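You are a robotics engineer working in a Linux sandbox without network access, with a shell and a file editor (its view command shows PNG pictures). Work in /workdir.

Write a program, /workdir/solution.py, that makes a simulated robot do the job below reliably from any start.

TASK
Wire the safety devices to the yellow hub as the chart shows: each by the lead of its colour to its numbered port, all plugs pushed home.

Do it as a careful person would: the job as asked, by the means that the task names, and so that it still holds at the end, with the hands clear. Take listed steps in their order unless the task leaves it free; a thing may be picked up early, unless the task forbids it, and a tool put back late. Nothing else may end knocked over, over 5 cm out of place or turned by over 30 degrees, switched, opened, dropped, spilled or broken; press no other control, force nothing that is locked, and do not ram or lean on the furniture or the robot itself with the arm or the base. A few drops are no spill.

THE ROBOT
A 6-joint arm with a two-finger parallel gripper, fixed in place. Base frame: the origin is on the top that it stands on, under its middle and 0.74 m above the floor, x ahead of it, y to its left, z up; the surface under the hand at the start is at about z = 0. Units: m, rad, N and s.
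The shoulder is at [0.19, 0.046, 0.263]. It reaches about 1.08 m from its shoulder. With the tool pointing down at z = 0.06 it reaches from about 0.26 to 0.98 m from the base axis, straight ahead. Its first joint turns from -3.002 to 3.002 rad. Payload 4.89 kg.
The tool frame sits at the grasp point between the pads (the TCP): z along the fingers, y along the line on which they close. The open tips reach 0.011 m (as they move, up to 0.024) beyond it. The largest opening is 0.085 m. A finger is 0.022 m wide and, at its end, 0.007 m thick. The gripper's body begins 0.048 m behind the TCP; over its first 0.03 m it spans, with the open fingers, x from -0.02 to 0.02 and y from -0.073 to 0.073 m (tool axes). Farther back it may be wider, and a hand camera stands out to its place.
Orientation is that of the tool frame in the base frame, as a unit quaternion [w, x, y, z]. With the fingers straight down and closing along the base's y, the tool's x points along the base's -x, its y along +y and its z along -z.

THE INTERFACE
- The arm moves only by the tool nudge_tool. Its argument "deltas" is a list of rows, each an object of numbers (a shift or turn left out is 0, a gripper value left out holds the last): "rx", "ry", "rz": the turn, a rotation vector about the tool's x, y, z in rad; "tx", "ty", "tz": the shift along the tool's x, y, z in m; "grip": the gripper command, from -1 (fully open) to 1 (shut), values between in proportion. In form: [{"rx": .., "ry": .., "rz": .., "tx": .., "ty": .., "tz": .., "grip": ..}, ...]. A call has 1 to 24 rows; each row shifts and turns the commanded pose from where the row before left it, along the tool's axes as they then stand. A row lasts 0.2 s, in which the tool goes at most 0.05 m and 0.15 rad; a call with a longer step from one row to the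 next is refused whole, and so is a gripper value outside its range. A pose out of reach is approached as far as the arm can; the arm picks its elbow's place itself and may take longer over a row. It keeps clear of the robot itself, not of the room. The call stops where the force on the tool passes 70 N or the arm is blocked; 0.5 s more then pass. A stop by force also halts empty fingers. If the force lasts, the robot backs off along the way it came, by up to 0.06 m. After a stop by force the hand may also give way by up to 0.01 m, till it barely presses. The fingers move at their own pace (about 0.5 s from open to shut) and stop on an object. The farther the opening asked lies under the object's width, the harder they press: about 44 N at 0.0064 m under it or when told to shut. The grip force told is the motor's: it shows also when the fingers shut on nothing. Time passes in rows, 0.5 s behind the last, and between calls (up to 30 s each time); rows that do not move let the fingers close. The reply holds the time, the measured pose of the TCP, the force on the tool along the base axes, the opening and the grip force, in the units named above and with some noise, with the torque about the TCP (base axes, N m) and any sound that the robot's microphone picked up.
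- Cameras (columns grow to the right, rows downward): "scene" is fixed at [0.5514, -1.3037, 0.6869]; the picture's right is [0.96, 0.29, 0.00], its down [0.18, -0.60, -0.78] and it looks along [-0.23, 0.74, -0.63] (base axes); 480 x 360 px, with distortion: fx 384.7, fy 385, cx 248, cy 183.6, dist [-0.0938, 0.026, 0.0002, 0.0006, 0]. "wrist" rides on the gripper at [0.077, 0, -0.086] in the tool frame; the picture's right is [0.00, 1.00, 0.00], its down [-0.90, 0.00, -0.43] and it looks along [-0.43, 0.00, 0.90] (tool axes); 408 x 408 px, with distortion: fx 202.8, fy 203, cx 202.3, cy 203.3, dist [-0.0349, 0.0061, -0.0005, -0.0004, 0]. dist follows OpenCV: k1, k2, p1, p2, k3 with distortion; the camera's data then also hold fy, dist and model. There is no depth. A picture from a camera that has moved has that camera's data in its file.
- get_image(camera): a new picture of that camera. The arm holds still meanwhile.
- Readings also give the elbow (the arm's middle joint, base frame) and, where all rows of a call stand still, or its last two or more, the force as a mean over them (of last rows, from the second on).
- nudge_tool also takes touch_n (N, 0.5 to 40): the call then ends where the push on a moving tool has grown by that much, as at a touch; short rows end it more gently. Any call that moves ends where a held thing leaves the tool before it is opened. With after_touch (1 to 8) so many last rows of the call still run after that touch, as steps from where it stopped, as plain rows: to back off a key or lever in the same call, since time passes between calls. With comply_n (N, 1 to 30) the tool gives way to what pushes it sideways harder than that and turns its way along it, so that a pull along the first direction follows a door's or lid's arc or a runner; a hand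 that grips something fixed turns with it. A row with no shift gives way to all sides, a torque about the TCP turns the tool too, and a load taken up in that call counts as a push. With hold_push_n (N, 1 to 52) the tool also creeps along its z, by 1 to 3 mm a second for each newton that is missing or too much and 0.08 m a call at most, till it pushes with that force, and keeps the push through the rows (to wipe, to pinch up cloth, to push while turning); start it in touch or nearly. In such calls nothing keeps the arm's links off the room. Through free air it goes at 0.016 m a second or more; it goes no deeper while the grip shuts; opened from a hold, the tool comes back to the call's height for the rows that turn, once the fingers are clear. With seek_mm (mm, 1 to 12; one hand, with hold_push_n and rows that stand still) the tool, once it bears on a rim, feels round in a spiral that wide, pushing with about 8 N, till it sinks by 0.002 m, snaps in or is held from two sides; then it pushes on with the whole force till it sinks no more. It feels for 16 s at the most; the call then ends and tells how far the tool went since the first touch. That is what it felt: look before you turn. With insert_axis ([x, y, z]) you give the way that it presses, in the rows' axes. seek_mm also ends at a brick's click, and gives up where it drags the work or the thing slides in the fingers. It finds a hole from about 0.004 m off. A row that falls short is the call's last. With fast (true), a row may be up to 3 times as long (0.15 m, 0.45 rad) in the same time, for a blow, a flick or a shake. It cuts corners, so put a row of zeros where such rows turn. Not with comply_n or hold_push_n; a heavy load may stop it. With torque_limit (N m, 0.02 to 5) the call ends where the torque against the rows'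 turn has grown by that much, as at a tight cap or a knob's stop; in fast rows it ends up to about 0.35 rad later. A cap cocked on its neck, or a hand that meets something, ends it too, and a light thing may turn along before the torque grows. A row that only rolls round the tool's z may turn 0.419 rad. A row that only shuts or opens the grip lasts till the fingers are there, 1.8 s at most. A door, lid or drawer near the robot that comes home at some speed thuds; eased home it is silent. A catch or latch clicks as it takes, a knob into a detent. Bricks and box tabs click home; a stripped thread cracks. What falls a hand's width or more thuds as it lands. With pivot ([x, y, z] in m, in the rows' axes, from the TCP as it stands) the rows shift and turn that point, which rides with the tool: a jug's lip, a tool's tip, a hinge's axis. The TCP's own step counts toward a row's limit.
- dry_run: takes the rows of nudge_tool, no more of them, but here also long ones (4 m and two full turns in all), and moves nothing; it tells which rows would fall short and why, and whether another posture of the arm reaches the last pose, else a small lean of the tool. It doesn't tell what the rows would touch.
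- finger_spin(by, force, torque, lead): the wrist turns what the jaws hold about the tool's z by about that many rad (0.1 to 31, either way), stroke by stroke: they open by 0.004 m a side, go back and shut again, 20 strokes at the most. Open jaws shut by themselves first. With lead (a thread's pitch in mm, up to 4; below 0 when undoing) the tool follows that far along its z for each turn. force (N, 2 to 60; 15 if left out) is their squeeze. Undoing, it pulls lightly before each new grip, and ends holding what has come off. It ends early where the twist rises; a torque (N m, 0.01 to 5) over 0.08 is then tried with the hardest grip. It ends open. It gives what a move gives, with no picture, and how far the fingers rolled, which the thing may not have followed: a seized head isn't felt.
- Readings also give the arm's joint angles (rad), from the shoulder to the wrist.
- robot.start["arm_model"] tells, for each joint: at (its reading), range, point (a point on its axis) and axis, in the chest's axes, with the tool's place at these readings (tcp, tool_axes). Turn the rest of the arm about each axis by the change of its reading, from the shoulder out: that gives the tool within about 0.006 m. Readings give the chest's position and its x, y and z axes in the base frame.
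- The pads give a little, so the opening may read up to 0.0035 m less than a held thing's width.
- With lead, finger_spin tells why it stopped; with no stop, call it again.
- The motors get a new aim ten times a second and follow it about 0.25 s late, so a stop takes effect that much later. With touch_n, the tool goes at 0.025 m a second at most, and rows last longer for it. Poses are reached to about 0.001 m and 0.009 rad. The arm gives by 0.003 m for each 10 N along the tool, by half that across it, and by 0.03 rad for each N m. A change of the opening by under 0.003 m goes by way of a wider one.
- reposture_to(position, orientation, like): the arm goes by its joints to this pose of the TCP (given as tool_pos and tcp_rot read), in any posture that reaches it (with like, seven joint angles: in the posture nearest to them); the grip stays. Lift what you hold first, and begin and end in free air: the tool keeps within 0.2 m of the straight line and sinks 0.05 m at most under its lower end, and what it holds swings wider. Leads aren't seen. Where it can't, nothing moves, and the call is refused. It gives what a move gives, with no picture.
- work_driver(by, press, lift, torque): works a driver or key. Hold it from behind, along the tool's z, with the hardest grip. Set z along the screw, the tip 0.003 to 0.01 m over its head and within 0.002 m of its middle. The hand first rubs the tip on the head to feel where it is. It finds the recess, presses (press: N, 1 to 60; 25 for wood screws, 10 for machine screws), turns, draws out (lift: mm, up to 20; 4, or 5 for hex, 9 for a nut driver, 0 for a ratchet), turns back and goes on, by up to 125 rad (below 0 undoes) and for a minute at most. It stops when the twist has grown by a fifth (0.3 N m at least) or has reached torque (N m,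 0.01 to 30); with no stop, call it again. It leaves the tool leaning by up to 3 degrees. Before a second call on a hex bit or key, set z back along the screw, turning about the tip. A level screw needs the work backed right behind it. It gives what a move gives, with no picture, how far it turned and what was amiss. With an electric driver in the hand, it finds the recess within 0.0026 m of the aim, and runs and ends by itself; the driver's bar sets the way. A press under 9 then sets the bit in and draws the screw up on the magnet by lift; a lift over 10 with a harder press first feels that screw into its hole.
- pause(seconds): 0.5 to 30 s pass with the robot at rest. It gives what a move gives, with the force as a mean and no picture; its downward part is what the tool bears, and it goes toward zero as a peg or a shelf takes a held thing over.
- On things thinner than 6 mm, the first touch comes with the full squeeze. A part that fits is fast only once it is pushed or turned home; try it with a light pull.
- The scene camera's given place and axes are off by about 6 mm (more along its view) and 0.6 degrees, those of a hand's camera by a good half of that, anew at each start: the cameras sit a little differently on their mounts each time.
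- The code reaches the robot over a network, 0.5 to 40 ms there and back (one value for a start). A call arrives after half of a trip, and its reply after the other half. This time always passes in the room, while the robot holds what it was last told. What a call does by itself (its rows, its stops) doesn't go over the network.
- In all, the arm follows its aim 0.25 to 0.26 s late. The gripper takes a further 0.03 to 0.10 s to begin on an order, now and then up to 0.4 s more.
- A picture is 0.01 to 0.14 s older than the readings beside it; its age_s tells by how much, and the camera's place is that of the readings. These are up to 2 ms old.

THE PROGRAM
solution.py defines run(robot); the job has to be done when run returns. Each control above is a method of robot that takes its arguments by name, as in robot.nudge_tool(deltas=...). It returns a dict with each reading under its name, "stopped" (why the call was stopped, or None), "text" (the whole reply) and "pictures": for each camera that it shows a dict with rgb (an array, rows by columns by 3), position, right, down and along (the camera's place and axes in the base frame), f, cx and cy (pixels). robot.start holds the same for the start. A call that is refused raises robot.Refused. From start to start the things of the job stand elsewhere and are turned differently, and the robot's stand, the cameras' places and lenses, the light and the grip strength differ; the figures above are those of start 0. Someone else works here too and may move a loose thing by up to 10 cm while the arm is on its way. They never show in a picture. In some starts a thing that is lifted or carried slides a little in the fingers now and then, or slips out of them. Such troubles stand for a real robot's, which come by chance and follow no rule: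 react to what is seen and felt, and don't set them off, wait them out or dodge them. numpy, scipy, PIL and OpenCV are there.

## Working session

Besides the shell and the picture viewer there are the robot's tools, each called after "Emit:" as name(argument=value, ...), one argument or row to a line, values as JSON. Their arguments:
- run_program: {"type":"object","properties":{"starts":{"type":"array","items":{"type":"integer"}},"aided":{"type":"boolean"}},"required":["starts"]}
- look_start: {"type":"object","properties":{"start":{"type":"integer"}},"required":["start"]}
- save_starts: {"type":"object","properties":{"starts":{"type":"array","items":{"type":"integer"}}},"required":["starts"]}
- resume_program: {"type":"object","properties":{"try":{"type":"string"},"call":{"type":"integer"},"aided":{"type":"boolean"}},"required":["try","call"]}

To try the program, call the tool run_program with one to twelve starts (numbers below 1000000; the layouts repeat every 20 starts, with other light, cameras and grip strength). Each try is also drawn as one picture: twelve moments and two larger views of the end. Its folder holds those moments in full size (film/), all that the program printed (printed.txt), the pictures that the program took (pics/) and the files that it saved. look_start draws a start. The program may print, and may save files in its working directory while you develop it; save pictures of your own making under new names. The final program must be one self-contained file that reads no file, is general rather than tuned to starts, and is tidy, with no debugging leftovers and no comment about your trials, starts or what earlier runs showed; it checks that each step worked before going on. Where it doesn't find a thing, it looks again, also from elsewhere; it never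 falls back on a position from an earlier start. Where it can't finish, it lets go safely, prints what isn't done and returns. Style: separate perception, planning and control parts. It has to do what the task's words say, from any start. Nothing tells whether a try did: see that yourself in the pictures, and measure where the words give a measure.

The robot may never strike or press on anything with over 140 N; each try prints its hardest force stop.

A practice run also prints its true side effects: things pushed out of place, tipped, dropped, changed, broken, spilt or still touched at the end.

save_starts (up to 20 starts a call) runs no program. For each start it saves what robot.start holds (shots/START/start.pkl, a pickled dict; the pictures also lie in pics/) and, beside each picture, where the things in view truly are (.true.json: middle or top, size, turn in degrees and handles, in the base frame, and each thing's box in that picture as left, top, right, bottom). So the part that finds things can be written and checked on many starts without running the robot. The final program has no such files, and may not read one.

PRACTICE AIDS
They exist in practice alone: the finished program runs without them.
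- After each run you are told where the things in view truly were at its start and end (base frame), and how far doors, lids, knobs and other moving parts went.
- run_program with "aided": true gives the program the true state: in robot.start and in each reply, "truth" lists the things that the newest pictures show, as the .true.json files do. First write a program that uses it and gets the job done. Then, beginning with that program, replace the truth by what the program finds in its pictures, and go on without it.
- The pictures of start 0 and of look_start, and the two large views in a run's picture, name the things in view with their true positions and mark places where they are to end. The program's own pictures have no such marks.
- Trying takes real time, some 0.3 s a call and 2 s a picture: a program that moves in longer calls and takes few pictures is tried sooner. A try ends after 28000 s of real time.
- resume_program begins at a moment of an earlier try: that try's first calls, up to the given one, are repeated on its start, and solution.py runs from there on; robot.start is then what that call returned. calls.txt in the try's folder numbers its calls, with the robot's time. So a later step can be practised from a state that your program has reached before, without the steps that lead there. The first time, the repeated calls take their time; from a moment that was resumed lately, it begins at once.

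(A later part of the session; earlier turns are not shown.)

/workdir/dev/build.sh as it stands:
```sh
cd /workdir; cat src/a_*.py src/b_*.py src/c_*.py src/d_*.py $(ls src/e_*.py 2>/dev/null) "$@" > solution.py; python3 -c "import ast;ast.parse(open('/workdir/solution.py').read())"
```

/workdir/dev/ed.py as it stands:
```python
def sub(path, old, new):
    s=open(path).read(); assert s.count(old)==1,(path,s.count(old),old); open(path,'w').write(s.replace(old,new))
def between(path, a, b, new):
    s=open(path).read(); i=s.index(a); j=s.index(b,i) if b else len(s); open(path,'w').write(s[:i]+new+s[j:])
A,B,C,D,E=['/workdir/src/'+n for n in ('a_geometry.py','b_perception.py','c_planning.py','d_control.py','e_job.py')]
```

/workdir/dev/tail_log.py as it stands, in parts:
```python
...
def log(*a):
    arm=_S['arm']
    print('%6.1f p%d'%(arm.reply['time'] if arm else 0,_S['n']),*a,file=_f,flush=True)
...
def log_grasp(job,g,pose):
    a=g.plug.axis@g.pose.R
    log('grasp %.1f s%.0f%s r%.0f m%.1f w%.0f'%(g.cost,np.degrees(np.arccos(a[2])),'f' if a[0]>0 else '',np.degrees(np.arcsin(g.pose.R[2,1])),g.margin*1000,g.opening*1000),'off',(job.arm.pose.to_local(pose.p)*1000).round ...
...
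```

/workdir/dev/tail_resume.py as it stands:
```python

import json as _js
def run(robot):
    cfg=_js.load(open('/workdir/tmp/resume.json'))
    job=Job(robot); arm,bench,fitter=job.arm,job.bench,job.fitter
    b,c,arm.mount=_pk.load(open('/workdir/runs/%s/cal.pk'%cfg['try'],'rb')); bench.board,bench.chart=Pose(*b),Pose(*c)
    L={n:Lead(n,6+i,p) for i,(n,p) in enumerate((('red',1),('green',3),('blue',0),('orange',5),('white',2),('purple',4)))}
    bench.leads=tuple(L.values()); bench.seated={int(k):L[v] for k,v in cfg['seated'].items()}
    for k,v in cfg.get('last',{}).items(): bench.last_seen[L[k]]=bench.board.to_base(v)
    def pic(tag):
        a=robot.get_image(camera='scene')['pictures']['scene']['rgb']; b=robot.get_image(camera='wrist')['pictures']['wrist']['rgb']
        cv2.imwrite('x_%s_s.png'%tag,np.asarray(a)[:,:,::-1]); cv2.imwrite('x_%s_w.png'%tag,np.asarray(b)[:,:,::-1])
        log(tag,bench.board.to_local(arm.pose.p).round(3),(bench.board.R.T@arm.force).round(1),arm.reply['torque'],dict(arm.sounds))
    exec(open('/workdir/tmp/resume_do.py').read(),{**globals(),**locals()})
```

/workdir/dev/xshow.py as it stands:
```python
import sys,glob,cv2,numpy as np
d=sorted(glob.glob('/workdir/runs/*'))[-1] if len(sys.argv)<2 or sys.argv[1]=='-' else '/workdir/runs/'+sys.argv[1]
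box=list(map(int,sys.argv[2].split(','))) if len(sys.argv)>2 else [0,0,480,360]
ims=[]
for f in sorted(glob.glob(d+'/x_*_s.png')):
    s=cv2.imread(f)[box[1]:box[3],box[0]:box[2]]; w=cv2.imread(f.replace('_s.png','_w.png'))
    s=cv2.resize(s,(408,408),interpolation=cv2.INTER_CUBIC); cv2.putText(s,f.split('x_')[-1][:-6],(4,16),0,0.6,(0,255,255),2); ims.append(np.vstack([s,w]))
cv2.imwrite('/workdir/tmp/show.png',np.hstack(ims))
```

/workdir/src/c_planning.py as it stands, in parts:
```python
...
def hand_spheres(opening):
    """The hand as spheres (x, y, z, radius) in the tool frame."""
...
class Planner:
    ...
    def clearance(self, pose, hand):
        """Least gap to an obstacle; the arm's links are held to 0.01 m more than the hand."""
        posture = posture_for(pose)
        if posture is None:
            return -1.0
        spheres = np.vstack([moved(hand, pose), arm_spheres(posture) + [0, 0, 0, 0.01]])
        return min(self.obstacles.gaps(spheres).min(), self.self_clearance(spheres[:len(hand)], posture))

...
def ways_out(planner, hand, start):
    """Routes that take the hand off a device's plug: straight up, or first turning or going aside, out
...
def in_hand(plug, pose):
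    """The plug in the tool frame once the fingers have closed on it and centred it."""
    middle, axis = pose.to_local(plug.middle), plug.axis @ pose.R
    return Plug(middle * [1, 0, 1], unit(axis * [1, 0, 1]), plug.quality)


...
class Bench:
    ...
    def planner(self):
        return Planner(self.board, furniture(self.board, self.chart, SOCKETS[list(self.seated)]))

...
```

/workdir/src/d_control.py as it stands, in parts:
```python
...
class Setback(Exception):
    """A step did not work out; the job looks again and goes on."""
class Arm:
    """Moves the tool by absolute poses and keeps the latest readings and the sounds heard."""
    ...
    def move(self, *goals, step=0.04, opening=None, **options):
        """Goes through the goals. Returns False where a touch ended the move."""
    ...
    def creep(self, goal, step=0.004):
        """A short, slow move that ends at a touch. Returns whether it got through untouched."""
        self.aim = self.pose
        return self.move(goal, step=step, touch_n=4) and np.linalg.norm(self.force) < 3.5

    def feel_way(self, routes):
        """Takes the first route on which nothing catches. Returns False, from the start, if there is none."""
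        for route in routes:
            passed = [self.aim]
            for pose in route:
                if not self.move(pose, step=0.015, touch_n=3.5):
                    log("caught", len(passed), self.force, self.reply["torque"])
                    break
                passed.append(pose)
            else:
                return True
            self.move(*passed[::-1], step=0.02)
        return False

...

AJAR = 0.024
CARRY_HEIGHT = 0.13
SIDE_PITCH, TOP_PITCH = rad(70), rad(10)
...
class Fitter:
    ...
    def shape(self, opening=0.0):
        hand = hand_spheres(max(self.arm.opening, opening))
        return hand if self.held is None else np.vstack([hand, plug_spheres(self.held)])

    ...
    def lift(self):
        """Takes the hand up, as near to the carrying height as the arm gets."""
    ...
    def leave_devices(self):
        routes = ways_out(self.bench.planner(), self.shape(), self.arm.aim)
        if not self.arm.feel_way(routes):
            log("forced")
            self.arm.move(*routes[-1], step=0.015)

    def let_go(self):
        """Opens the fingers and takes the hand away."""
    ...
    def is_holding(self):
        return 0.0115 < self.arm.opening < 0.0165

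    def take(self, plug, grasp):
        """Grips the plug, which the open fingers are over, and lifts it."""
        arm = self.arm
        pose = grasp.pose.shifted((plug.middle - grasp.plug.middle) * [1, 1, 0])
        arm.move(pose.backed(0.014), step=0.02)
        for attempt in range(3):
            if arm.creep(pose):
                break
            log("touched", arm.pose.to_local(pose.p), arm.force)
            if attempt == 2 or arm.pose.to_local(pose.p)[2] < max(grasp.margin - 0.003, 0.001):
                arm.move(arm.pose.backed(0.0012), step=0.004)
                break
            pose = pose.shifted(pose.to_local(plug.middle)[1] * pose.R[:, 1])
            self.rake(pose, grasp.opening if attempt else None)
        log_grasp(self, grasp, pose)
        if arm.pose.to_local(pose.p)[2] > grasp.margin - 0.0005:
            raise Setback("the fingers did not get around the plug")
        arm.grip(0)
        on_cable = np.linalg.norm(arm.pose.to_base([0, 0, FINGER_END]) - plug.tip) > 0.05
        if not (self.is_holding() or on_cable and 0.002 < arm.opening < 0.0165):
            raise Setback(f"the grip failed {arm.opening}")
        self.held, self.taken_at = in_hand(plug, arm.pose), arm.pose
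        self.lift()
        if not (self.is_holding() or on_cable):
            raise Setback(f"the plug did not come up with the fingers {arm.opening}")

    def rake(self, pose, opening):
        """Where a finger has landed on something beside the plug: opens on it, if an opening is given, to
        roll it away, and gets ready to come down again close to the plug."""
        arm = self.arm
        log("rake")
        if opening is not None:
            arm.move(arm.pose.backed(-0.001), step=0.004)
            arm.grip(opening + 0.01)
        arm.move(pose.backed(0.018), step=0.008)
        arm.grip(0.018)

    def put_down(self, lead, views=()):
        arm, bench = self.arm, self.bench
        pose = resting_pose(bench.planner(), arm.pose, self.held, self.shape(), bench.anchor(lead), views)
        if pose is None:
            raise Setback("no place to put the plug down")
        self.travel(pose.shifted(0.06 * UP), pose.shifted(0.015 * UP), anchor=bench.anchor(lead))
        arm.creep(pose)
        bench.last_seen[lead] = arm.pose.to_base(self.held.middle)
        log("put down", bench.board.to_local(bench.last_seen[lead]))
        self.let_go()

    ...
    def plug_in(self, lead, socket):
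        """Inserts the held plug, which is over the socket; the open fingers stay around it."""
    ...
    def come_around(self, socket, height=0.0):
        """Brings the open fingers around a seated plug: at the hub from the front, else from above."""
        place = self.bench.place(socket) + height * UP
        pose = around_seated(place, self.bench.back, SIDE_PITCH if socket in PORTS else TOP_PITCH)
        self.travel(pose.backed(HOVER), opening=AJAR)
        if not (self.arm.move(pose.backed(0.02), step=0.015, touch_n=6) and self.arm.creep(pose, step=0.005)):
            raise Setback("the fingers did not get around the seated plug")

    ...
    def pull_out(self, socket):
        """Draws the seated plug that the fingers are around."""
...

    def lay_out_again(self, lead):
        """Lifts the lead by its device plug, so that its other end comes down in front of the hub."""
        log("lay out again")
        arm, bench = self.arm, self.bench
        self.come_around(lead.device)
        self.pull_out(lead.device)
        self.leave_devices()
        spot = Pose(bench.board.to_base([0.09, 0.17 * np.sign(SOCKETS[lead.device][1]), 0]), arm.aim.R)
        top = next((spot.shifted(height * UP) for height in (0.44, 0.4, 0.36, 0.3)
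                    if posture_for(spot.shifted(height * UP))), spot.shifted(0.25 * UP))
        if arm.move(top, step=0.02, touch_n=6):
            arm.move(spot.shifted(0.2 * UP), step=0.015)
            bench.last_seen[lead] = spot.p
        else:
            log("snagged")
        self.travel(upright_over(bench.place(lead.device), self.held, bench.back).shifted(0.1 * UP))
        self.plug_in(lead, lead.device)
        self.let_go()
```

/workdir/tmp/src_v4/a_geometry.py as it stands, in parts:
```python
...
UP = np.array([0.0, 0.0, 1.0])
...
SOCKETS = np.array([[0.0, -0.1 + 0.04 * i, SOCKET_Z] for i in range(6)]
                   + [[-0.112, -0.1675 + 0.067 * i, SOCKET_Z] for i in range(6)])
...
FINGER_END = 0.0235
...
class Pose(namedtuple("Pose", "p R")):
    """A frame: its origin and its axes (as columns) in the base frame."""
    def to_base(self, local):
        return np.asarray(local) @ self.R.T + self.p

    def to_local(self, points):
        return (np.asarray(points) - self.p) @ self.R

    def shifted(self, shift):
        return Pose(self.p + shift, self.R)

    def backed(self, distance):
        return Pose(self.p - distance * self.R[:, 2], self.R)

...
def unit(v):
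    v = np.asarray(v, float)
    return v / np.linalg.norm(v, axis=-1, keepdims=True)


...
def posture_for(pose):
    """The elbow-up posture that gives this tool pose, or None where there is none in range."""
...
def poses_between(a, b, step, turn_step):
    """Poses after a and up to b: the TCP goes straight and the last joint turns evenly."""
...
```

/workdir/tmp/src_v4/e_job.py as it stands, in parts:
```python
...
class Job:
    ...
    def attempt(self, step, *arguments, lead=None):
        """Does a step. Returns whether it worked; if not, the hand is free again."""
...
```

Emit:
resume_program(
  try="014_start5",
  call=889,
)

```text
start 5: the program ran to its end; ended at 1494 s after 15 calls; force stops 0; side effects: sb green lead is still touched; picture: runs/016_start5/film.png
truly, at the start (base frame, m): red lead middle [0.73, -0.578, 0.003]; red plug middle [0.82, -0.499, 0.007], turned 141.0 degrees; red plug middle [0.787, -0.473, 0.007], turned 141.0 degrees; green lead middle [0.318, -0.037, 0.003]; green plug middle [0.41, 0.04, 0.007], turned 140.0 degrees; green plug middle [0.378, 0.067, 0.007], turned 140.0 degrees; blue lead middle [0.774, -0.441, 0.005]; blue plug middle [0.884, -0.391, 0.007], turned 124.0 degrees; blue plug middle [0.86, -0.357, 0.007], turned 128.0 degrees; orange lead middle [0.269, 0.107, 0.003]; orange plug middle [0.342, 0.202, 0.007], turned 152.0 degrees; orange plug middle [0.305, 0.222, 0.007], turned 152.0 degrees; white lead middle [0.788, -0.368, 0.003]; white plug middle [0.845, -0.26, 0.007], turned 163.0 degrees; white plug middle [0.804, -0.25, 0.007], turned 162.0 degrees; purple lead middle [0.369, 0.047, 0.004]
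truly, at the end (base frame, m): red lead middle [0.58, -0.296, 0.117]; red plug middle [0.609, -0.197, 0.055], turned 89.0 degrees; red plug middle [0.606, -0.352, 0.055], turned 135.0 degrees; green lead middle [0.583, -0.303, 0.144]; green plug middle [0.558, -0.244, 0.032], turned -175.0 degrees; green plug middle [0.558, -0.304, 0.056], turned 136.0 degrees; blue lead middle [0.579, -0.297, 0.128]; blue plug middle [0.637, -0.225, 0.055], turned 90.0 degrees; blue plug middle [0.512, -0.257, 0.056], turned 134.0 degrees; orange lead middle [0.518, 0.036, 0.037]; orange plug middle [0.496, -0.084, 0.055], turned -110.0 degrees; orange plug middle [0.574, 0.112, -0.111], turned 152.0 degrees; white lead middle [0.514, -0.17, 0.129]; white plug middle [0.417, -0.163, 0.056], turned 90.0 degrees; white plug middle [0.581, -0.169, 0.055], turned 137.0 degrees; purple lead middle [0.428, -0.096, 0.157]
```

```bash
cd /workdir; cat runs/016_start5/log.txt | cut -c1-150; python3 dev/xshow.py - 150,40,330,220
```

```text
1478.8 p0 tilt 0.9 0.03314467914606346 0.08800000000000004
1482.1 p0    * stopped in row 13: the force on the tool changed by as much as was asked; the co [-1.4, 1.6, 0.1]
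1482.1 p0 tilted False
1482.1 p0 20 [-0.095 -0.131  0.141] [0.1 2.1 0.1] [0.05, 0.05, 0.0] {}
1483.3 p0    * stopped in row 1: the force on the tool changed by as much as was asked; the com [0.2, 0.5, -0.3]
1483.3 p0 up False
1483.3 p0 30 [-0.095 -0.131  0.145] [ 0.5  0.2 -0.3] [-0.02, 0.02, -0.02] {}
1486.4 p0 tilt -0.9 0.03263806569546651 0.08800000000000004
1488.9 p0    * stopped in row 10: the force on the tool changed by as much as was asked; the co [2.3, -1.3, -2.7]
1488.9 p0 tilted False
1488.9 p0 21 [-0.097 -0.082  0.135] [ 0.7 -2.5 -2.7] [-0.02, -0.08, 0.03] {}
1490.0 p0    * stopped in row 1: the force on the tool changed by as much as was asked; the com [2.1, -1.3, -2.7]
1490.0 p0 up False
1490.0 p0 31 [-0.097 -0.083  0.137] [ 0.6 -2.4 -2.7] [-0.01, -0.09, 0.03] {}
```

View /workdir/tmp/show.png

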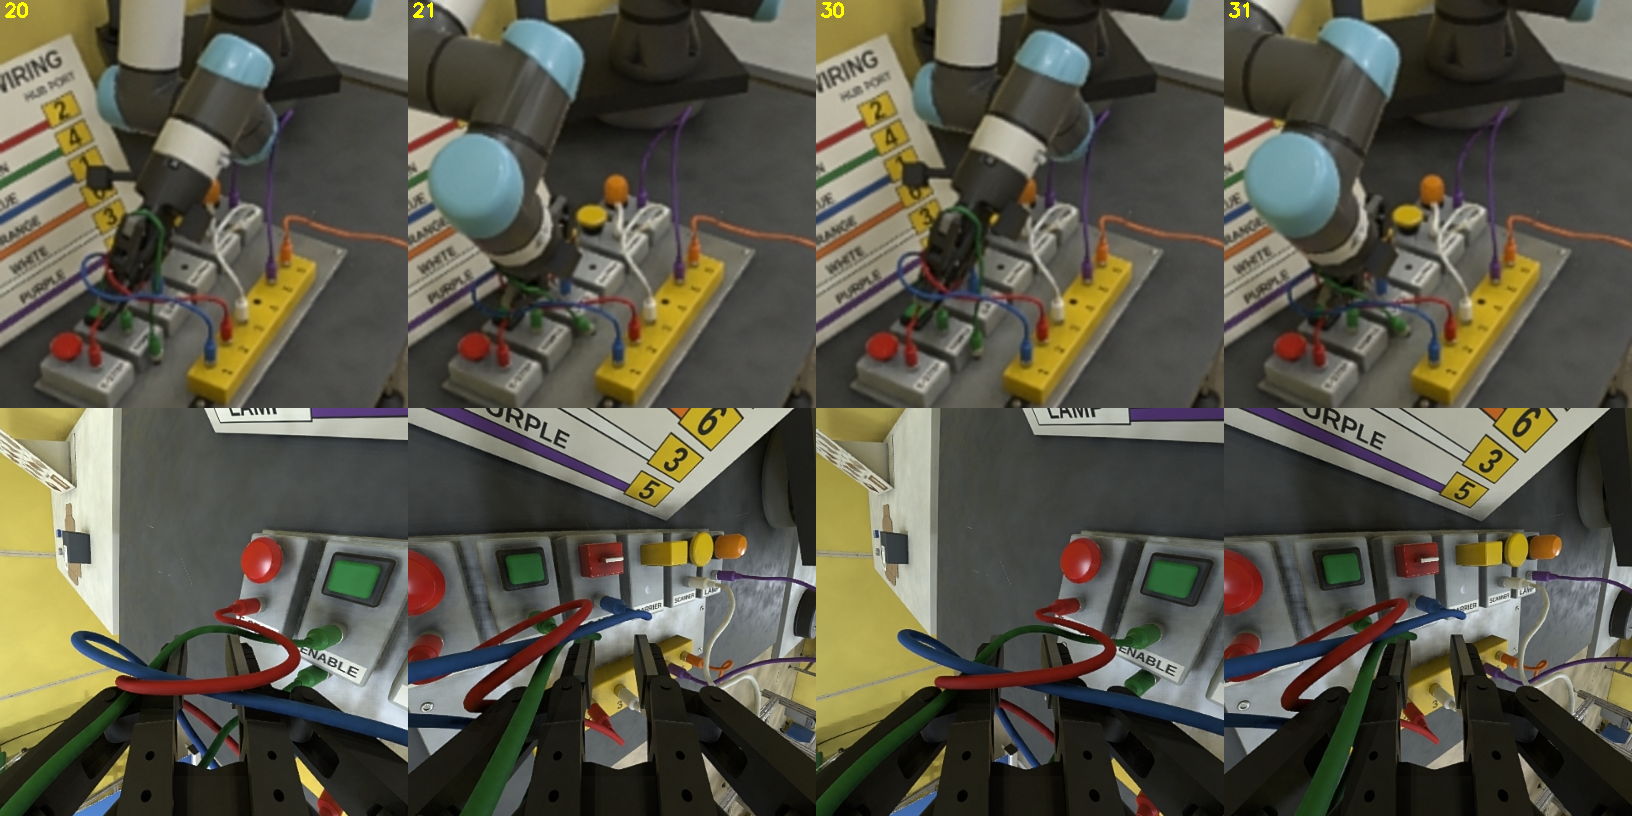

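```bash
cd /workdir; cat > tmp/resume.json <<'EOF'
{"try":"014_start5","seated":{"10":"white","2":"white","5":"orange","9":"orange"}}
EOF
cat > tmp/resume_do.py <<'EOF'
pic('0')
routes=ways_out(bench.planner(),fitter.shape(),arm.aim); log(len(routes))
arm.move(arm.aim.backed(0.045),step=0.015,touch_n=3.5); pic('1')
for k,route in enumerate(routes[1:3]):
    log('spin', arm.move(route[1],step=0.015,touch_n=3.5))
    ok=arm.move(route[2],step=0.015,touch_n=3.5); log('up',ok); pic('3%d'%k)
    arm.move(route[1],route[0],step=0.02)
EOF
```

```text
(no output)
```

Emit:
resume_program(
  try="014_start5",
  call=305,
)

```text
start 5: the program ran to its end; ended at 515 s after 15 calls; force stops 0; side effects: sb purple lead a is still touched; picture: runs/017_start5/film.png
truly, at the start (base frame, m): red lead middle [0.73, -0.578, 0.003]; red plug middle [0.82, -0.499, 0.007], turned 141.0 degrees; red plug middle [0.787, -0.473, 0.007], turned 141.0 degrees; green lead middle [0.318, -0.037, 0.003]; green plug middle [0.41, 0.04, 0.007], turned 140.0 degrees; green plug middle [0.378, 0.067, 0.007], turned 140.0 degrees; blue lead middle [0.774, -0.441, 0.005]; blue plug middle [0.884, -0.391, 0.007], turned 124.0 degrees; blue plug middle [0.86, -0.357, 0.007], turned 128.0 degrees; orange lead middle [0.269, 0.107, 0.003]; orange plug middle [0.342, 0.202, 0.007], turned 152.0 degrees; orange plug middle [0.305, 0.222, 0.007], turned 152.0 degrees; white lead middle [0.788, -0.368, 0.003]; white plug middle [0.845, -0.26, 0.007], turned 163.0 degrees; white plug middle [0.804, -0.25, 0.007], turned 162.0 degrees; purple lead middle [0.369, 0.047, 0.004]
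truly, at the end (base frame, m): red lead middle [0.73, -0.578, 0.003]; red plug middle [0.82, -0.499, 0.007], turned 141.0 degrees; red plug middle [0.787, -0.473, 0.007], turned 141.0 degrees; green lead middle [0.317, -0.037, 0.003]; green plug middle [0.401, 0.048, 0.007], turned 143.0 degrees; green plug middle [0.376, 0.064, 0.007], turned 142.0 degrees; blue lead middle [0.74, -0.385, 0.003]; blue plug middle [0.872, -0.391, 0.007], turned 97.0 degrees; blue plug middle [0.824, -0.295, 0.007], turned 119.0 degrees; orange lead middle [0.427, -0.137, 0.144]; orange plug middle [0.464, -0.209, 0.055], turned 134.0 degrees; orange plug middle [0.496, -0.084, 0.055], turned 135.0 degrees; white lead middle [0.494, -0.195, 0.146]; white plug middle [0.417, -0.163, 0.055], turned 89.0 degrees; white plug middle [0.581, -0.169, 0.055], turned 136.0 degrees; purple lead middle [0.304, -0.1, 0.097]
```

```bash
cd /workdir; cat runs/017_start5/log.txt | cut -c1-150; python3 dev/xshow.py - 170,30,350,210
```

```text
 490.2 p0    * heard: pop  [-0.9, -0.4, -0.9]
 490.2 p0 0 [-0.11   0.166  0.103] [-0.9  0.4 -0.9] [0.03, 0.03, -0.01] {'heard': 1, 'pop': 1}
 490.2 p0 8
 492.9 p0 1 [-0.102  0.166  0.148] [0.6 0.1 0. ] [0.02, -0.03, -0.01] {'heard': 1, 'pop': 1}
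 497.3 p0 spin True
 499.3 p0    * stopped in row 3: the force on the tool changed by as much as was asked; the com [2.4, -1.2, -3.6]
 499.3 p0 up False
 499.3 p0 30 [-0.091  0.166  0.171] [ 0.8 -2.5 -3.6] [0.01, 0.11, 0.05] {'heard': 1, 'pop': 1}
 508.0 p0    * stopped in row 19: the force on the tool changed by as much as was asked; the co [1.9, 0.1, 0.4]
 508.0 p0 spin False
 510.4 p0    * stopped in row 4: the force on the tool changed by as much as was asked; the com [2.0, 0.2, -3.4]
 510.4 p0 up False
 510.4 p0 31 [-0.09   0.166  0.178] [ 1.6 -1.3 -3.4] [-0.05, 0.03, -0.05] {'heard': 1, 'pop': 1}
```

View /workdir/tmp/show.png

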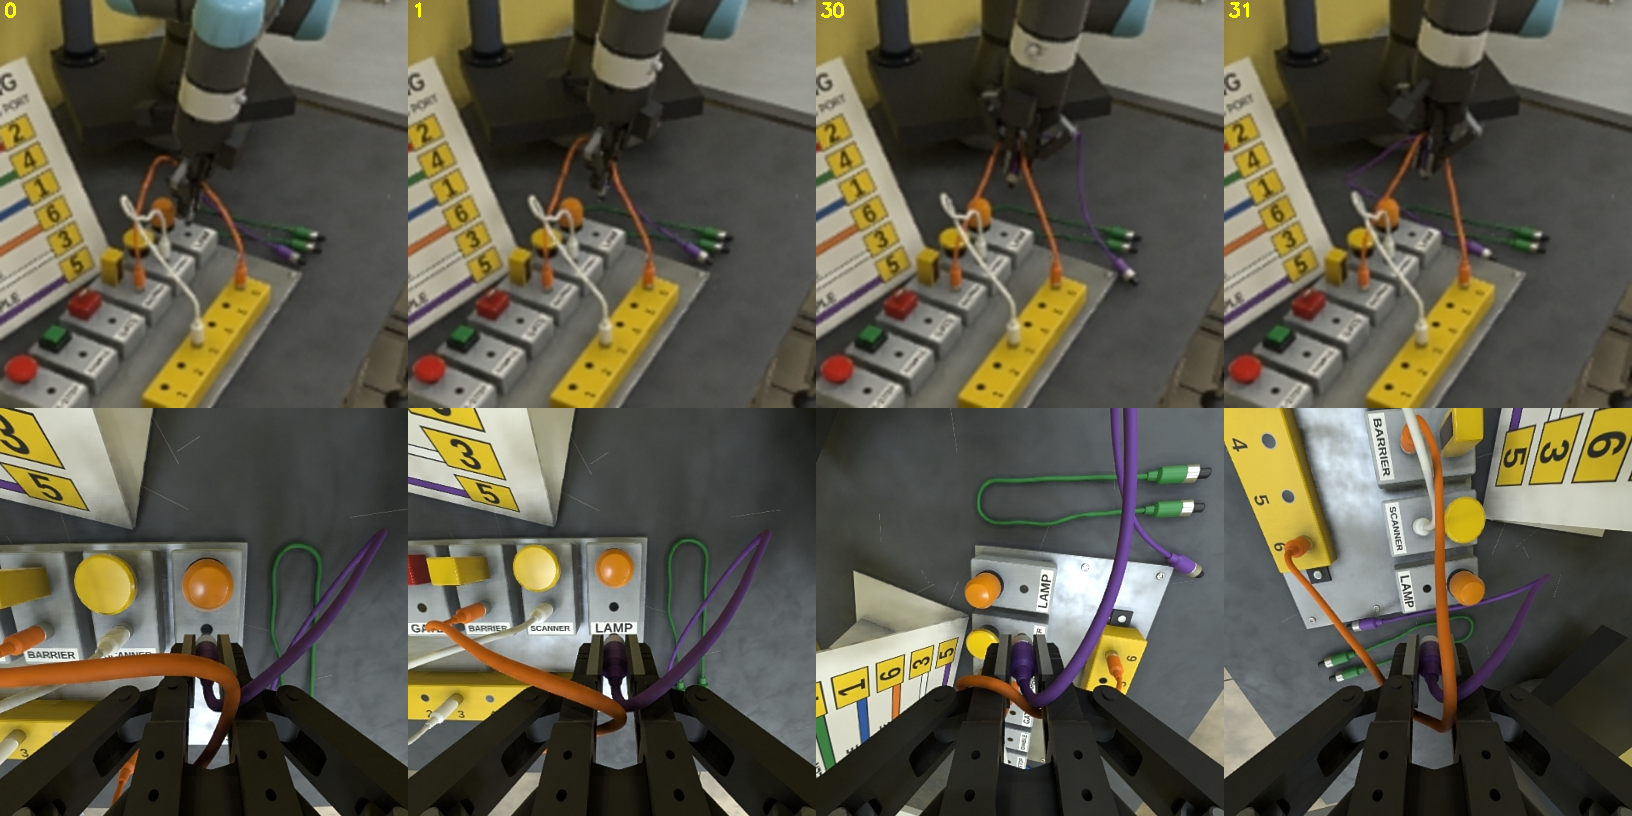

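```bash
cd /workdir; cp tmp/src_v4/c_planning.py src/c_planning.py; cat > /tmp/e.py <<'EOF'
exec(open('/workdir/dev/ed.py').read())
sub(D,'''    def feel_way(self, routes):
        """Takes the first route on which nothing catches. Returns False, from the start, if there is none."""''',
'''    def feel_way(self, routes, limit=3.5):
        """Takes the first route on which nothing catches. Returns False, from the start, if there is none."""''')
sub(D,'step=0.015, touch_n=3.5):\n                    log("caught"','step=0.015, touch_n=limit):\n                    log("caught"')
sub(D,'''        if not self.arm.feel_way(routes):
            log("forced")
            self.arm.move(*routes[-1], step=0.015)
''','''        if not any(self.arm.feel_way(routes, limit) for limit in (3.5, 7, 30)):
            raise Setback("a lead holds the hand back")
''')
between(D,'    def take(self, plug, grasp):','    def put_down(','''    def take(self, plug, grasp):
        """Grips the plug, which the open fingers are over, and lifts it."""
        arm = self.arm
        pose = grasp.pose.shifted((plug.middle - grasp.plug.middle) * [1, 1, 0])
        centred = pose.shifted(pose.to_local(plug.middle)[1] * pose.R[:, 1])
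        arm.move(pose.backed(0.014), step=0.02)
        around = (self.sink(pose, grasp.margin) or self.sink_narrowly(centred, grasp)
                  or self.slide_in(centred, plug, grasp.margin))
        log_grasp(self, grasp, pose)
        if not around:
            raise Setback("the fingers did not get around the plug")
        arm.grip(0)
        on_cable = np.linalg.norm(arm.pose.to_base([0, 0, FINGER_END]) - plug.tip) > 0.05
        if not (self.is_holding() or on_cable and 0.002 < arm.opening < 0.0165):
            raise Setback(f"the grip failed {arm.opening}")
        self.held, self.taken_at = in_hand(plug, arm.pose), arm.pose
        self.lift()
        if not (self.is_holding() or on_cable):
            raise Setback(f"the plug did not come up with the fingers {arm.opening}")

    def sink(self, pose, margin):
        """Lowers the fingers to the pose. Returns whether they got deep enough for a grip."""
        arm = self.arm
        if arm.creep(pose):
            return True
        log("touched", arm.pose.to_local(pose.p), arm.force)
        if arm.pose.to_local(pose.p)[2] > max(margin - 0.003, 0.001):
            return False
        return arm.move(arm.pose.backed(0.0012), step=0.004)

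    def sink_narrowly(self, pose, grasp):
        """Where a finger has landed on something: comes down close beside the plug; if that is no
        better and the thing is as low as a cable, opens on it to roll it away and comes once more."""
        arm = self.arm
        for raking in (False, True):
            log("rake" if raking else "narrow")
            if raking and arm.pose.to_local(pose.p)[2] > 0.009:
                break
            if raking:
                arm.move(arm.pose.backed(-0.001), step=0.004)
                arm.grip(grasp.opening + 0.01)
            arm.move(pose.backed(0.018), step=0.008)
            arm.grip(NARROW)
            if self.sink(pose, grasp.margin):
                return True
        return False

    def slide_in(self, pose, plug, margin):
        """Comes down beyond the plug's tip and slides along it, which pushes back what lies beside it."""
        arm, planner, hand = self.arm, self.bench.planner(), hand_spheres(NARROW)
        for ahead in (0.055, 0.08):
            start = pose.shifted(ahead * unit(plug.axis * [1, 1, 0]))
            way = poses_between(start, pose, 0.01, 1) + [start, start.backed(0.03)]
            if min(planner.clearance(passed, hand) for passed in way) < 0:
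                log("no slide")
                continue
            arm.move(Pose(arm.aim.p, pose.R).backed(0.03 - arm.aim.to_local(pose.p)[2]), start.backed(0.03),
                     start.backed(0.016), step=0.015, opening=NARROW + 0.001)
            if self.sink(start, margin):
                arm.move(arm.aim.shifted(pose.p - start.p), step=0.005, touch_n=6)
                log("slid", (arm.pose.to_local(pose.p) * 1000).round(1), arm.force)
                return np.linalg.norm(arm.pose.p - pose.p) < 0.005
        return False

''')
sub(D,'AJAR = 0.024\n','AJAR, NARROW = 0.024, 0.018\n')
between(D,'    def lay_out_again(',None,'''    def lay_out_again(self, lead):
        """Lifts the lead by its device plug, so that its other end comes down in front of the hub."""
        log("lay out again")
        arm, bench = self.arm, self.bench
        self.come_around(lead.device)
        self.pull_out(lead.device)
        spot = Pose(bench.board.to_base([0.09, 0.17 * np.sign(SOCKETS[lead.device][1]), 0]), arm.aim.R)
        top = next((spot.shifted(height * UP) for height in (0.44, 0.4, 0.36, 0.3)
                    if posture_for(spot.shifted(height * UP))), spot.shifted(0.25 * UP))
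        above = arm.aim.backed(0.11)
        if arm.feel_way([[above, top]], 6):
            arm.move(spot.shifted(0.2 * UP), above, step=0.015)
            bench.last_seen[lead] = spot.p
        self.plug_in(lead, lead.device)
        self.let_go()
''')
EOF
python3 /tmp/e.py; sh dev/build.sh dev/tail_log.py dev/tail_resume.py
cat > tmp/resume.json <<'EOF'
{"try":"014_start5","seated":{"10":"white","2":"white","5":"orange","9":"orange","11":"purple"},"last":{"purple":[0.011,0.232,0]},"lead":"purple"}
EOF
cat > tmp/resume_do.py <<'EOF'
_g=Arm.grip; _k=[0]
def grip(self,o):
    if o==0: _k[0]+=1; pic('%da'%_k[0])
    _g(self,o)
    if o==0: pic('%db'%_k[0])
Arm.grip=grip
lead=L[cfg['lead']]
job.attempt(job.pick_up,lead,lead=lead); pic('9')
EOF
cat > dev/callat.sh <<'EOF'
# callat.sh run start time -> last call ending at or before time
awk -v t=$3 '$2<=t+0.05{l=$0} END{print l}' /workdir/runs/$1_start$2/calls.txt
EOF
sh dev/callat.sh 014 5 315.3; for a in "2 306" "19 482" "7 572" "6 126"; do set -- $a; sh dev/brief.sh 014 $1 $2 $(($2+14)) | grep -e '==' -e see; t=$(sh dev/brief.sh 014 $1 $2 $(($2+14)) | grep '==' | head -1 | awk '{print $1}'); sh dev/callat.sh 014 $1 $t; done
```

```text
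182 315.3 s nudge_tool
 306.8 p51 == orange [9]
 309.7 p53 see orange | -10 213 15 y70 s12 q0.92 (e -1.2 -0.8 0.1 s13) 
 317.1 p55 see orange | -11 213 15 y71 s10 q0.90 (e -1.4 -1.1 0.2 s13) 
175 306.8 s nudge_tool
 482.1 p80 see red | -86 -330 15 y-40 s-2 q0.80 (e 0.9 -2.1 7.0 s3) 
 482.1 p80 == blue []
 486.2 p82 see blue | -81 -358 6 y-18 s0 q0.87 (e -0.9 0.3 -1.0 s0) | -69 -320 6 y-18 s0 q0.87 (e -1.7 0.4 -1.0 s0) 
 491.5 p84 see blue | -68 -320 7 y-18 s-0 q0.87 (e -0.6 0.1 -1.0 s0) 
303 482.1 s get_image
 572.8 p90 see blue | -21 -207 14 y-33 s17 q0.87 (e -0.8 -0.5 -1.0 s21) 
 572.8 p90 == green []
 578.5 p92 see green | 43 243 7 y-9 s-0 q0.83 (e -9.3 11.0 -0.2 s0) | 40 228 6 y-4 s0 q0.80 (e -0.8 -2.2 -0.2 s0) 
339 572.8 s get_image
 129.2 p26 == orange []
 132.7 p28 see orange | -56 353 6 y56 s0 q0.91 (e -0.0 -1.7 0.2 s0) | -7 267 14 y-2 s-9 q0.88 (e 0.0 -0.6 1.0 s1) 
 138.5 p30 see orange | -8 268 13 y-2 s-1 q0.89 (e -1.0 -0.2 0.0 s1) 
78 129.2 s nudge_tool
```

Emit:
resume_program(
  try="014_start5",
  call=182,
)

```text
start 5: the program ran to its end; ended at 344 s after 27 calls; force stops 0; side effects: sb purple lead b is still touched; picture: runs/018_start5/film.png
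truly, at the start (base frame, m): red lead middle [0.73, -0.578, 0.003]; red plug middle [0.82, -0.499, 0.007], turned 141.0 degrees; red plug middle [0.787, -0.473, 0.007], turned 141.0 degrees; green lead middle [0.318, -0.037, 0.003]; green plug middle [0.41, 0.04, 0.007], turned 140.0 degrees; green plug middle [0.378, 0.067, 0.007], turned 140.0 degrees; blue lead middle [0.774, -0.441, 0.005]; blue plug middle [0.884, -0.391, 0.007], turned 124.0 degrees; blue plug middle [0.86, -0.357, 0.007], turned 128.0 degrees; orange lead middle [0.269, 0.107, 0.003]; orange plug middle [0.342, 0.202, 0.007], turned 152.0 degrees; orange plug middle [0.305, 0.222, 0.007], turned 152.0 degrees; white lead middle [0.788, -0.368, 0.003]; white plug middle [0.845, -0.26, 0.007], turned 163.0 degrees; white plug middle [0.804, -0.25, 0.007], turned 162.0 degrees; purple lead middle [0.369, 0.047, 0.004]
truly, at the end (base frame, m): red lead middle [0.73, -0.578, 0.003]; red plug middle [0.82, -0.499, 0.007], turned 141.0 degrees; red plug middle [0.787, -0.473, 0.007], turned 141.0 degrees; green lead middle [0.31, -0.044, 0.003]; green plug middle [0.387, 0.036, 0.007], turned 153.0 degrees; green plug middle [0.375, 0.063, 0.007], turned 141.0 degrees; blue lead middle [0.74, -0.385, 0.003]; blue plug middle [0.872, -0.391, 0.007], turned 97.0 degrees; blue plug middle [0.824, -0.295, 0.007], turned 119.0 degrees; orange lead middle [0.431, -0.142, 0.148]; orange plug middle [0.464, -0.21, 0.055], turned 135.0 degrees; orange plug middle [0.496, -0.084, 0.055], turned 135.0 degrees; white lead middle [0.494, -0.196, 0.145]; white plug middle [0.417, -0.163, 0.055], turned 89.0 degrees; white plug middle [0.581, -0.169, 0.055], turned 136.0 degrees; purple lead middle [0.306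, -0.064, 0.097]
```

```bash
cd /workdir; cat runs/018_start5/log.txt | grep -v 'force on the tool changed' | cut -c1-150; python3 dev/xshow.py - 170,30,350,210
```

```text
 319.9 p2 see purple  | 11 233 7 y-7 s0 q0.88 
 324.9 p4 see purple  | 12 232 6 y-8 s0 q0.87 
 327.3 p5 hov purple  | 12 232 6 y-7 s0 q0.87 last 0.87
 330.0 p5 touched [ 0.0007 -0.0001  0.0119] [-0.4 -0.2  0. ]
 330.0 p5 narrow
 333.0 p5 touched [0.0001 0.0005 0.0141] [ 0.4 -0.3  0.3]
 333.0 p5 rake
 337.0 p5 touched [0.0003 0.0002 0.0001] [ 1.  -0.1  1.6]
 340.9 p5 slid [-0.2  0.1  1. ] [ 0.3 -0.3  0.1]
 340.9 p5 grasp 1.7 s85 r-0 m5.0 w29 off [-0.2  3.6  1. ] [ 0.3 -0.3  0.1]
 340.9 p5 1a [0.014 0.232 0.027] [-0.  -0.4  0.1] [-0.03, -0.02, -0.02] {}
 341.9 p5 1b [0.014 0.232 0.027] [-0.1  1.  -0.2] [-0.01, 0.02, 0.01] {}
 343.8 p5 9 [0.011 0.233 0.131] [-0.8 -0.4 -0.6] [0.0, 0.01, 0.0] {}
```

View /workdir/tmp/show.png

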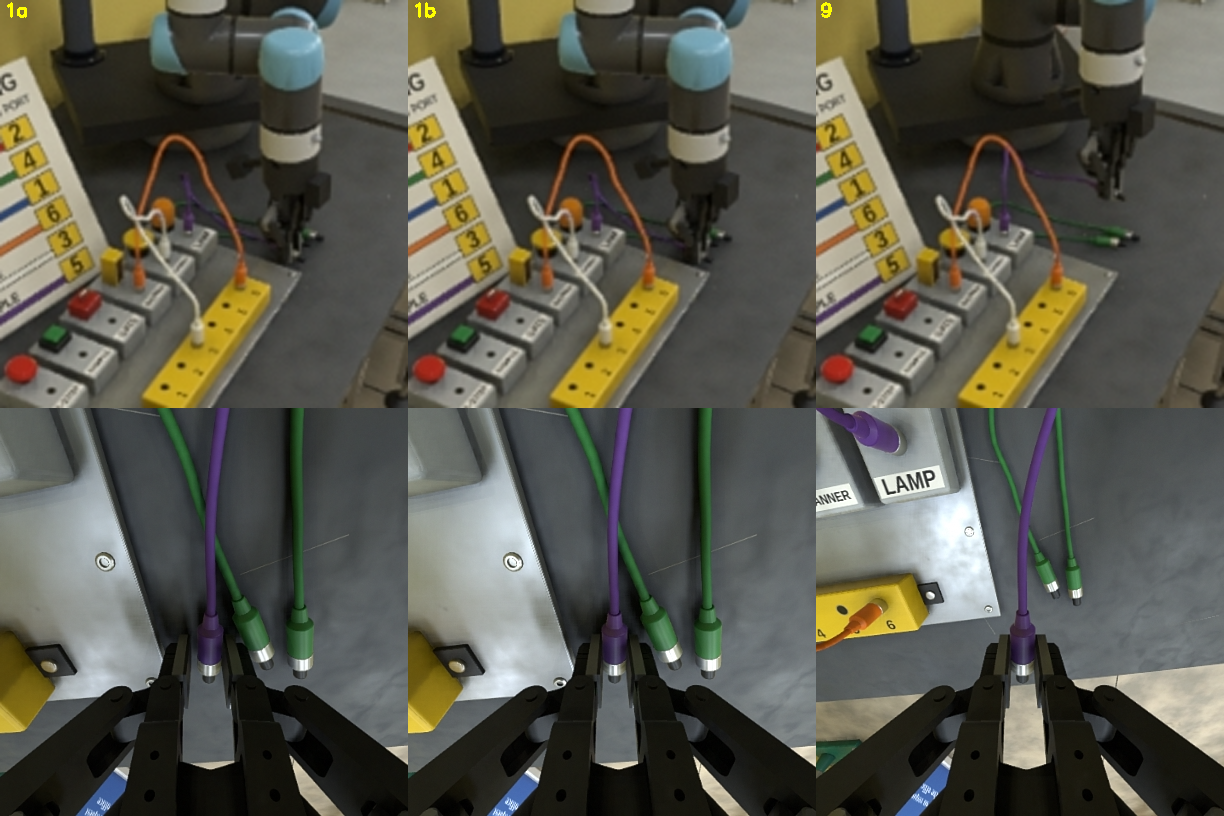

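```bash
cd /workdir; ls runs | tail -3; cat > tmp/resume.json <<'EOF'
{"try":"014_start2","seated":{"10":"white","2":"white","9":"orange","11":"purple"},"last":{"orange":[-0.01,0.213,0]},"lead":"orange"}
EOF
```

```text
016_start5
017_start5
018_start5
```

Emit:
resume_program(
  try="014_start2",
  call=175,
)

```text
start 2: the program ran to its end; ended at 332 s after 21 calls; force stops 0; side effects: none; picture: runs/019_start2/film.png
truly, at the start (base frame, m): red lead middle [0.085, -0.941, 0.003]; red plug middle [0.203, -0.956, 0.007], turned 93.0 degrees; red plug middle [0.201, -0.914, 0.007], turned 93.0 degrees; green lead middle [0.232, -0.299, 0.007]; green plug middle [0.347, -0.337, 0.007], turned 85.0 degrees; green plug middle [0.351, -0.295, 0.007], turned 85.0 degrees; blue lead middle [0.244, -0.798, 0.003]; blue plug middle [0.352, -0.759, 0.007], turned 110.0 degrees; blue plug middle [0.337, -0.719, 0.007], turned 110.0 degrees; orange lead middle [0.189, -0.041, 0.003]; orange plug middle [0.305, -0.072, 0.007], turned 85.0 degrees; orange plug middle [0.309, -0.03, 0.007], turned 85.0 degrees; white lead middle [0.092, -0.737, 0.003]; white plug middle [0.196, -0.782, 0.007], turned 63.0 degrees; white plug middle [0.215, -0.744, 0.007], turned 63.0 degrees; purple lead middle [0.23, -0.156, 0.003]
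truly, at the end (base frame, m): red lead middle [0.085, -0.941, 0.003]; red plug middle [0.203, -0.956, 0.007], turned 93.0 degrees; red plug middle [0.201, -0.914, 0.007], turned 93.0 degrees; green lead middle [0.231, -0.303, 0.007]; green plug middle [0.347, -0.337, 0.007], turned 85.0 degrees; green plug middle [0.35, -0.295, 0.007], turned 91.0 degrees; blue lead middle [0.244, -0.798, 0.003]; blue plug middle [0.352, -0.759, 0.007], turned 110.0 degrees; blue plug middle [0.337, -0.72, 0.007], turned 110.0 degrees; orange lead middle [0.133, -0.432, 0.07]; orange plug middle [0.232, -0.292, 0.013], turned -17.0 degrees; orange plug middle [0.13, -0.477, 0.055], turned 99.0 degrees; white lead middle [0.15, -0.495, 0.13]; white plug middle [0.13, -0.41, 0.055], turned 48.0 degrees; white plug middle [0.242, -0.53, 0.055], turned 88.0 degrees; purple lead middle [0.137, -0.397, 0.062]
```

```bash
cd /workdir; cat > tmp/resume.json <<'EOF'
{"try":"014_start19","seated":{"10":"white","2":"white","9":"orange","11":"purple","5":"orange","4":"purple","6":"red"},"last":{"blue":[-0.075,-0.34,0]},"lead":"blue"}
EOF
```

```text
(no output)
```

Emit:
resume_program(
  try="014_start19",
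  call=303,
)

```text
start 19: the program ran to its end; ended at 508 s after 26 calls; force stops 0; side effects: sb blue lead b is still touched; picture: runs/020_start19/film.png
truly, at the start (base frame, m): red lead middle [0.087, -0.908, 0.003]; red plug middle [0.181, -0.982, 0.007], turned 62.0 degrees; red plug middle [0.2, -0.944, 0.007], turned 62.0 degrees; green lead middle [0.293, -0.212, 0.009]; green plug middle [0.404, -0.254, 0.007], turned 78.0 degrees; green plug middle [0.413, -0.213, 0.007], turned 78.0 degrees; blue lead middle [0.11, -0.815, 0.003]; blue plug middle [0.215, -0.872, 0.007], turned 72.0 degrees; blue plug middle [0.229, -0.832, 0.007], turned 72.0 degrees; orange lead middle [0.27, -0.116, 0.003]; orange plug middle [0.39, -0.109, 0.007], turned 103.0 degrees; orange plug middle [0.38, -0.068, 0.007], turned 103.0 degrees; white lead middle [0.264, -0.716, 0.009]; white plug middle [0.38, -0.699, 0.007], turned 105.0 degrees; white plug middle [0.374, -0.666, 0.008], turned 104.0 degrees; purple lead middle [0.218, -0.207, 0.003]
truly, at the end (base frame, m): red lead middle [0.109, -0.736, 0.061]; red plug middle [0.198, -0.842, 0.008], turned 49.0 degrees; red plug middle [0.18, -0.677, 0.055], turned 90.0 degrees; green lead middle [0.295, -0.223, 0.004]; green plug middle [0.406, -0.253, 0.007], turned 87.0 degrees; green plug middle [0.419, -0.211, 0.008], turned 85.0 degrees; blue lead middle [0.12, -0.8, 0.043]; blue plug middle [0.215, -0.876, 0.007], turned 68.0 degrees; blue plug middle [0.225, -0.829, 0.113], turned 71.0 degrees; orange lead middle [0.201, -0.393, 0.122]; orange plug middle [0.18, -0.476, 0.055], turned 89.0 degrees; orange plug middle [0.292, -0.41, 0.055], turned 50.0 degrees; white lead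 middle [0.206, -0.498, 0.134]; white plug middle [0.179, -0.41, 0.055], turned 47.0 degrees; white plug middle [0.292, -0.53, 0.055], turned 89.0 degrees; purple lead middle [0.25, -0.36, 0.143]
```

```bash
cd /workdir; cat > tmp/resume.json <<'EOF'
{"try":"014_start7","seated":{"10":"white","2":"white","9":"orange","11":"purple","5":"orange","4":"purple","6":"red","8":"blue"},"last":{"green":[0.04,0.235,0]},"lead":"green"}
EOF
```

```text
(no output)
```

Emit:
resume_program(
  try="014_start7",
  call=339,
)

```text
start 7: the program ran to its end; ended at 605 s after 27 calls; force stops 0; side effects: sb green lead b is still touched; picture: runs/021_start7/film.png
truly, at the start (base frame, m): red lead middle [0.841, -0.6, 0.003]; red plug middle [0.88, -0.487, 0.007], turned 171.0 degrees; red plug middle [0.838, -0.481, 0.007], turned 171.0 degrees; green lead middle [0.329, -0.021, 0.003]; green plug middle [0.424, 0.053, 0.007], turned 138.0 degrees; green plug middle [0.393, 0.081, 0.007], turned 138.0 degrees; blue lead middle [0.73, -0.429, 0.003]; blue plug middle [0.844, -0.391, 0.007], turned 118.0 degrees; blue plug middle [0.824, -0.354, 0.007], turned 118.0 degrees; orange lead middle [0.294, 0.087, 0.003]; orange plug middle [0.365, 0.184, 0.007], turned 153.0 degrees; orange plug middle [0.328, 0.203, 0.007], turned 153.0 degrees; white lead middle [0.607, -0.477, 0.004]; white plug middle [0.703, -0.404, 0.008], turned 136.0 degrees; white plug middle [0.672, -0.376, 0.007], turned 137.0 degrees; purple lead middle [0.226, 0.008, 0.005]
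truly, at the end (base frame, m): red lead middle [0.65, -0.439, 0.053]; red plug middle [0.805, -0.425, 0.007], turned 102.0 degrees; red plug middle [0.607, -0.352, 0.055], turned 131.0 degrees; green lead middle [0.326, -0.03, 0.043]; green plug middle [0.437, 0.019, 0.007], turned 127.0 degrees; green plug middle [0.41, 0.038, 0.112], turned 124.0 degrees; blue lead middle [0.558, -0.337, 0.082]; blue plug middle [0.704, -0.315, 0.014], turned 77.0 degrees; blue plug middle [0.512, -0.257, 0.055], turned 135.0 degrees; orange lead middle [0.422, -0.151, 0.097]; orange plug middle [0.465, -0.209, 0.055], turned 134.0 degrees; orange plug middle [0.496, -0.083, 0.055], turned -134.0 degrees; white lead middle [0.49, -0.21, 0.122]; white plug middle [0.581, -0.168, 0.055], turned 137.0 degrees; purple lead middle [0.432, -0.122, 0.109]; purple plug middle [0.37, -0.114, 0.055], turned 134.0 degrees
```

```bash
cd /workdir; cat > tmp/resume.json <<'EOF'
{"try":"014_start6","seated":{"11":"purple"},"last":{"orange":[-0.03,0.3,0]},"lead":"orange"}
EOF
```

```text
(no output)
```

Emit:
resume_program(
  try="014_start6",
  call=78,
)

```text
start 6: the program ran to its end; ended at 147 s after 21 calls; force stops 0; side effects: sb orange lead b is still touched; picture: runs/022_start6/film.png
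truly, at the start (base frame, m): red lead middle [0.834, -0.476, 0.003]; red plug middle [0.949, -0.452, 0.007], turned 114.0 degrees; red plug middle [0.936, -0.412, 0.007], turned 113.0 degrees; green lead middle [0.396, 0.006, 0.007]; green plug middle [0.496, 0.09, 0.007], turned 163.0 degrees; green plug middle [0.448, 0.056, 0.007], turned 157.0 degrees; blue lead middle [0.746, -0.519, 0.006]; blue plug middle [0.825, -0.429, 0.007], turned 148.0 degrees; blue plug middle [0.792, -0.409, 0.008], turned 148.0 degrees; orange lead middle [0.188, -0.011, 0.003]; orange plug middle [0.233, 0.1, 0.007], turned 168.0 degrees; orange plug middle [0.192, 0.109, 0.007], turned 168.0 degrees; white lead middle [0.785, -0.396, 0.003]; white plug middle [0.852, -0.297, 0.007], turned 156.0 degrees; white plug middle [0.814, -0.28, 0.007], turned 156.0 degrees; purple lead middle [0.289, -0.004, 0.003]
truly, at the end (base frame, m): red lead middle [0.834, -0.476, 0.003]; red plug middle [0.949, -0.452, 0.007], turned 114.0 degrees; red plug middle [0.936, -0.412, 0.007], turned 113.0 degrees; green lead middle [0.388, 0.004, 0.007]; green plug middle [0.486, 0.083, 0.008], turned 159.0 degrees; green plug middle [0.448, 0.056, 0.007], turned 156.0 degrees; blue lead middle [0.746, -0.519, 0.006]; blue plug middle [0.825, -0.429, 0.007], turned 148.0 degrees; blue plug middle [0.792, -0.409, 0.008], turned 148.0 degrees; orange lead middle [0.297, -0.041, 0.039]; orange plug middle [0.283, 0.073, 0.007], turned -163.0 degrees; orange plug middle [0.372, 0.031, 0.107], turned 134.0 degrees; white lead middle [0.785, -0.396, 0.003]; white plug middle [0.852, -0.297, 0.007], turned 156.0 degrees; white plug middle [0.814, -0.28, 0.007], turned 156.0 degrees; purple lead middle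 [0.297, -0.081, 0.057]
```

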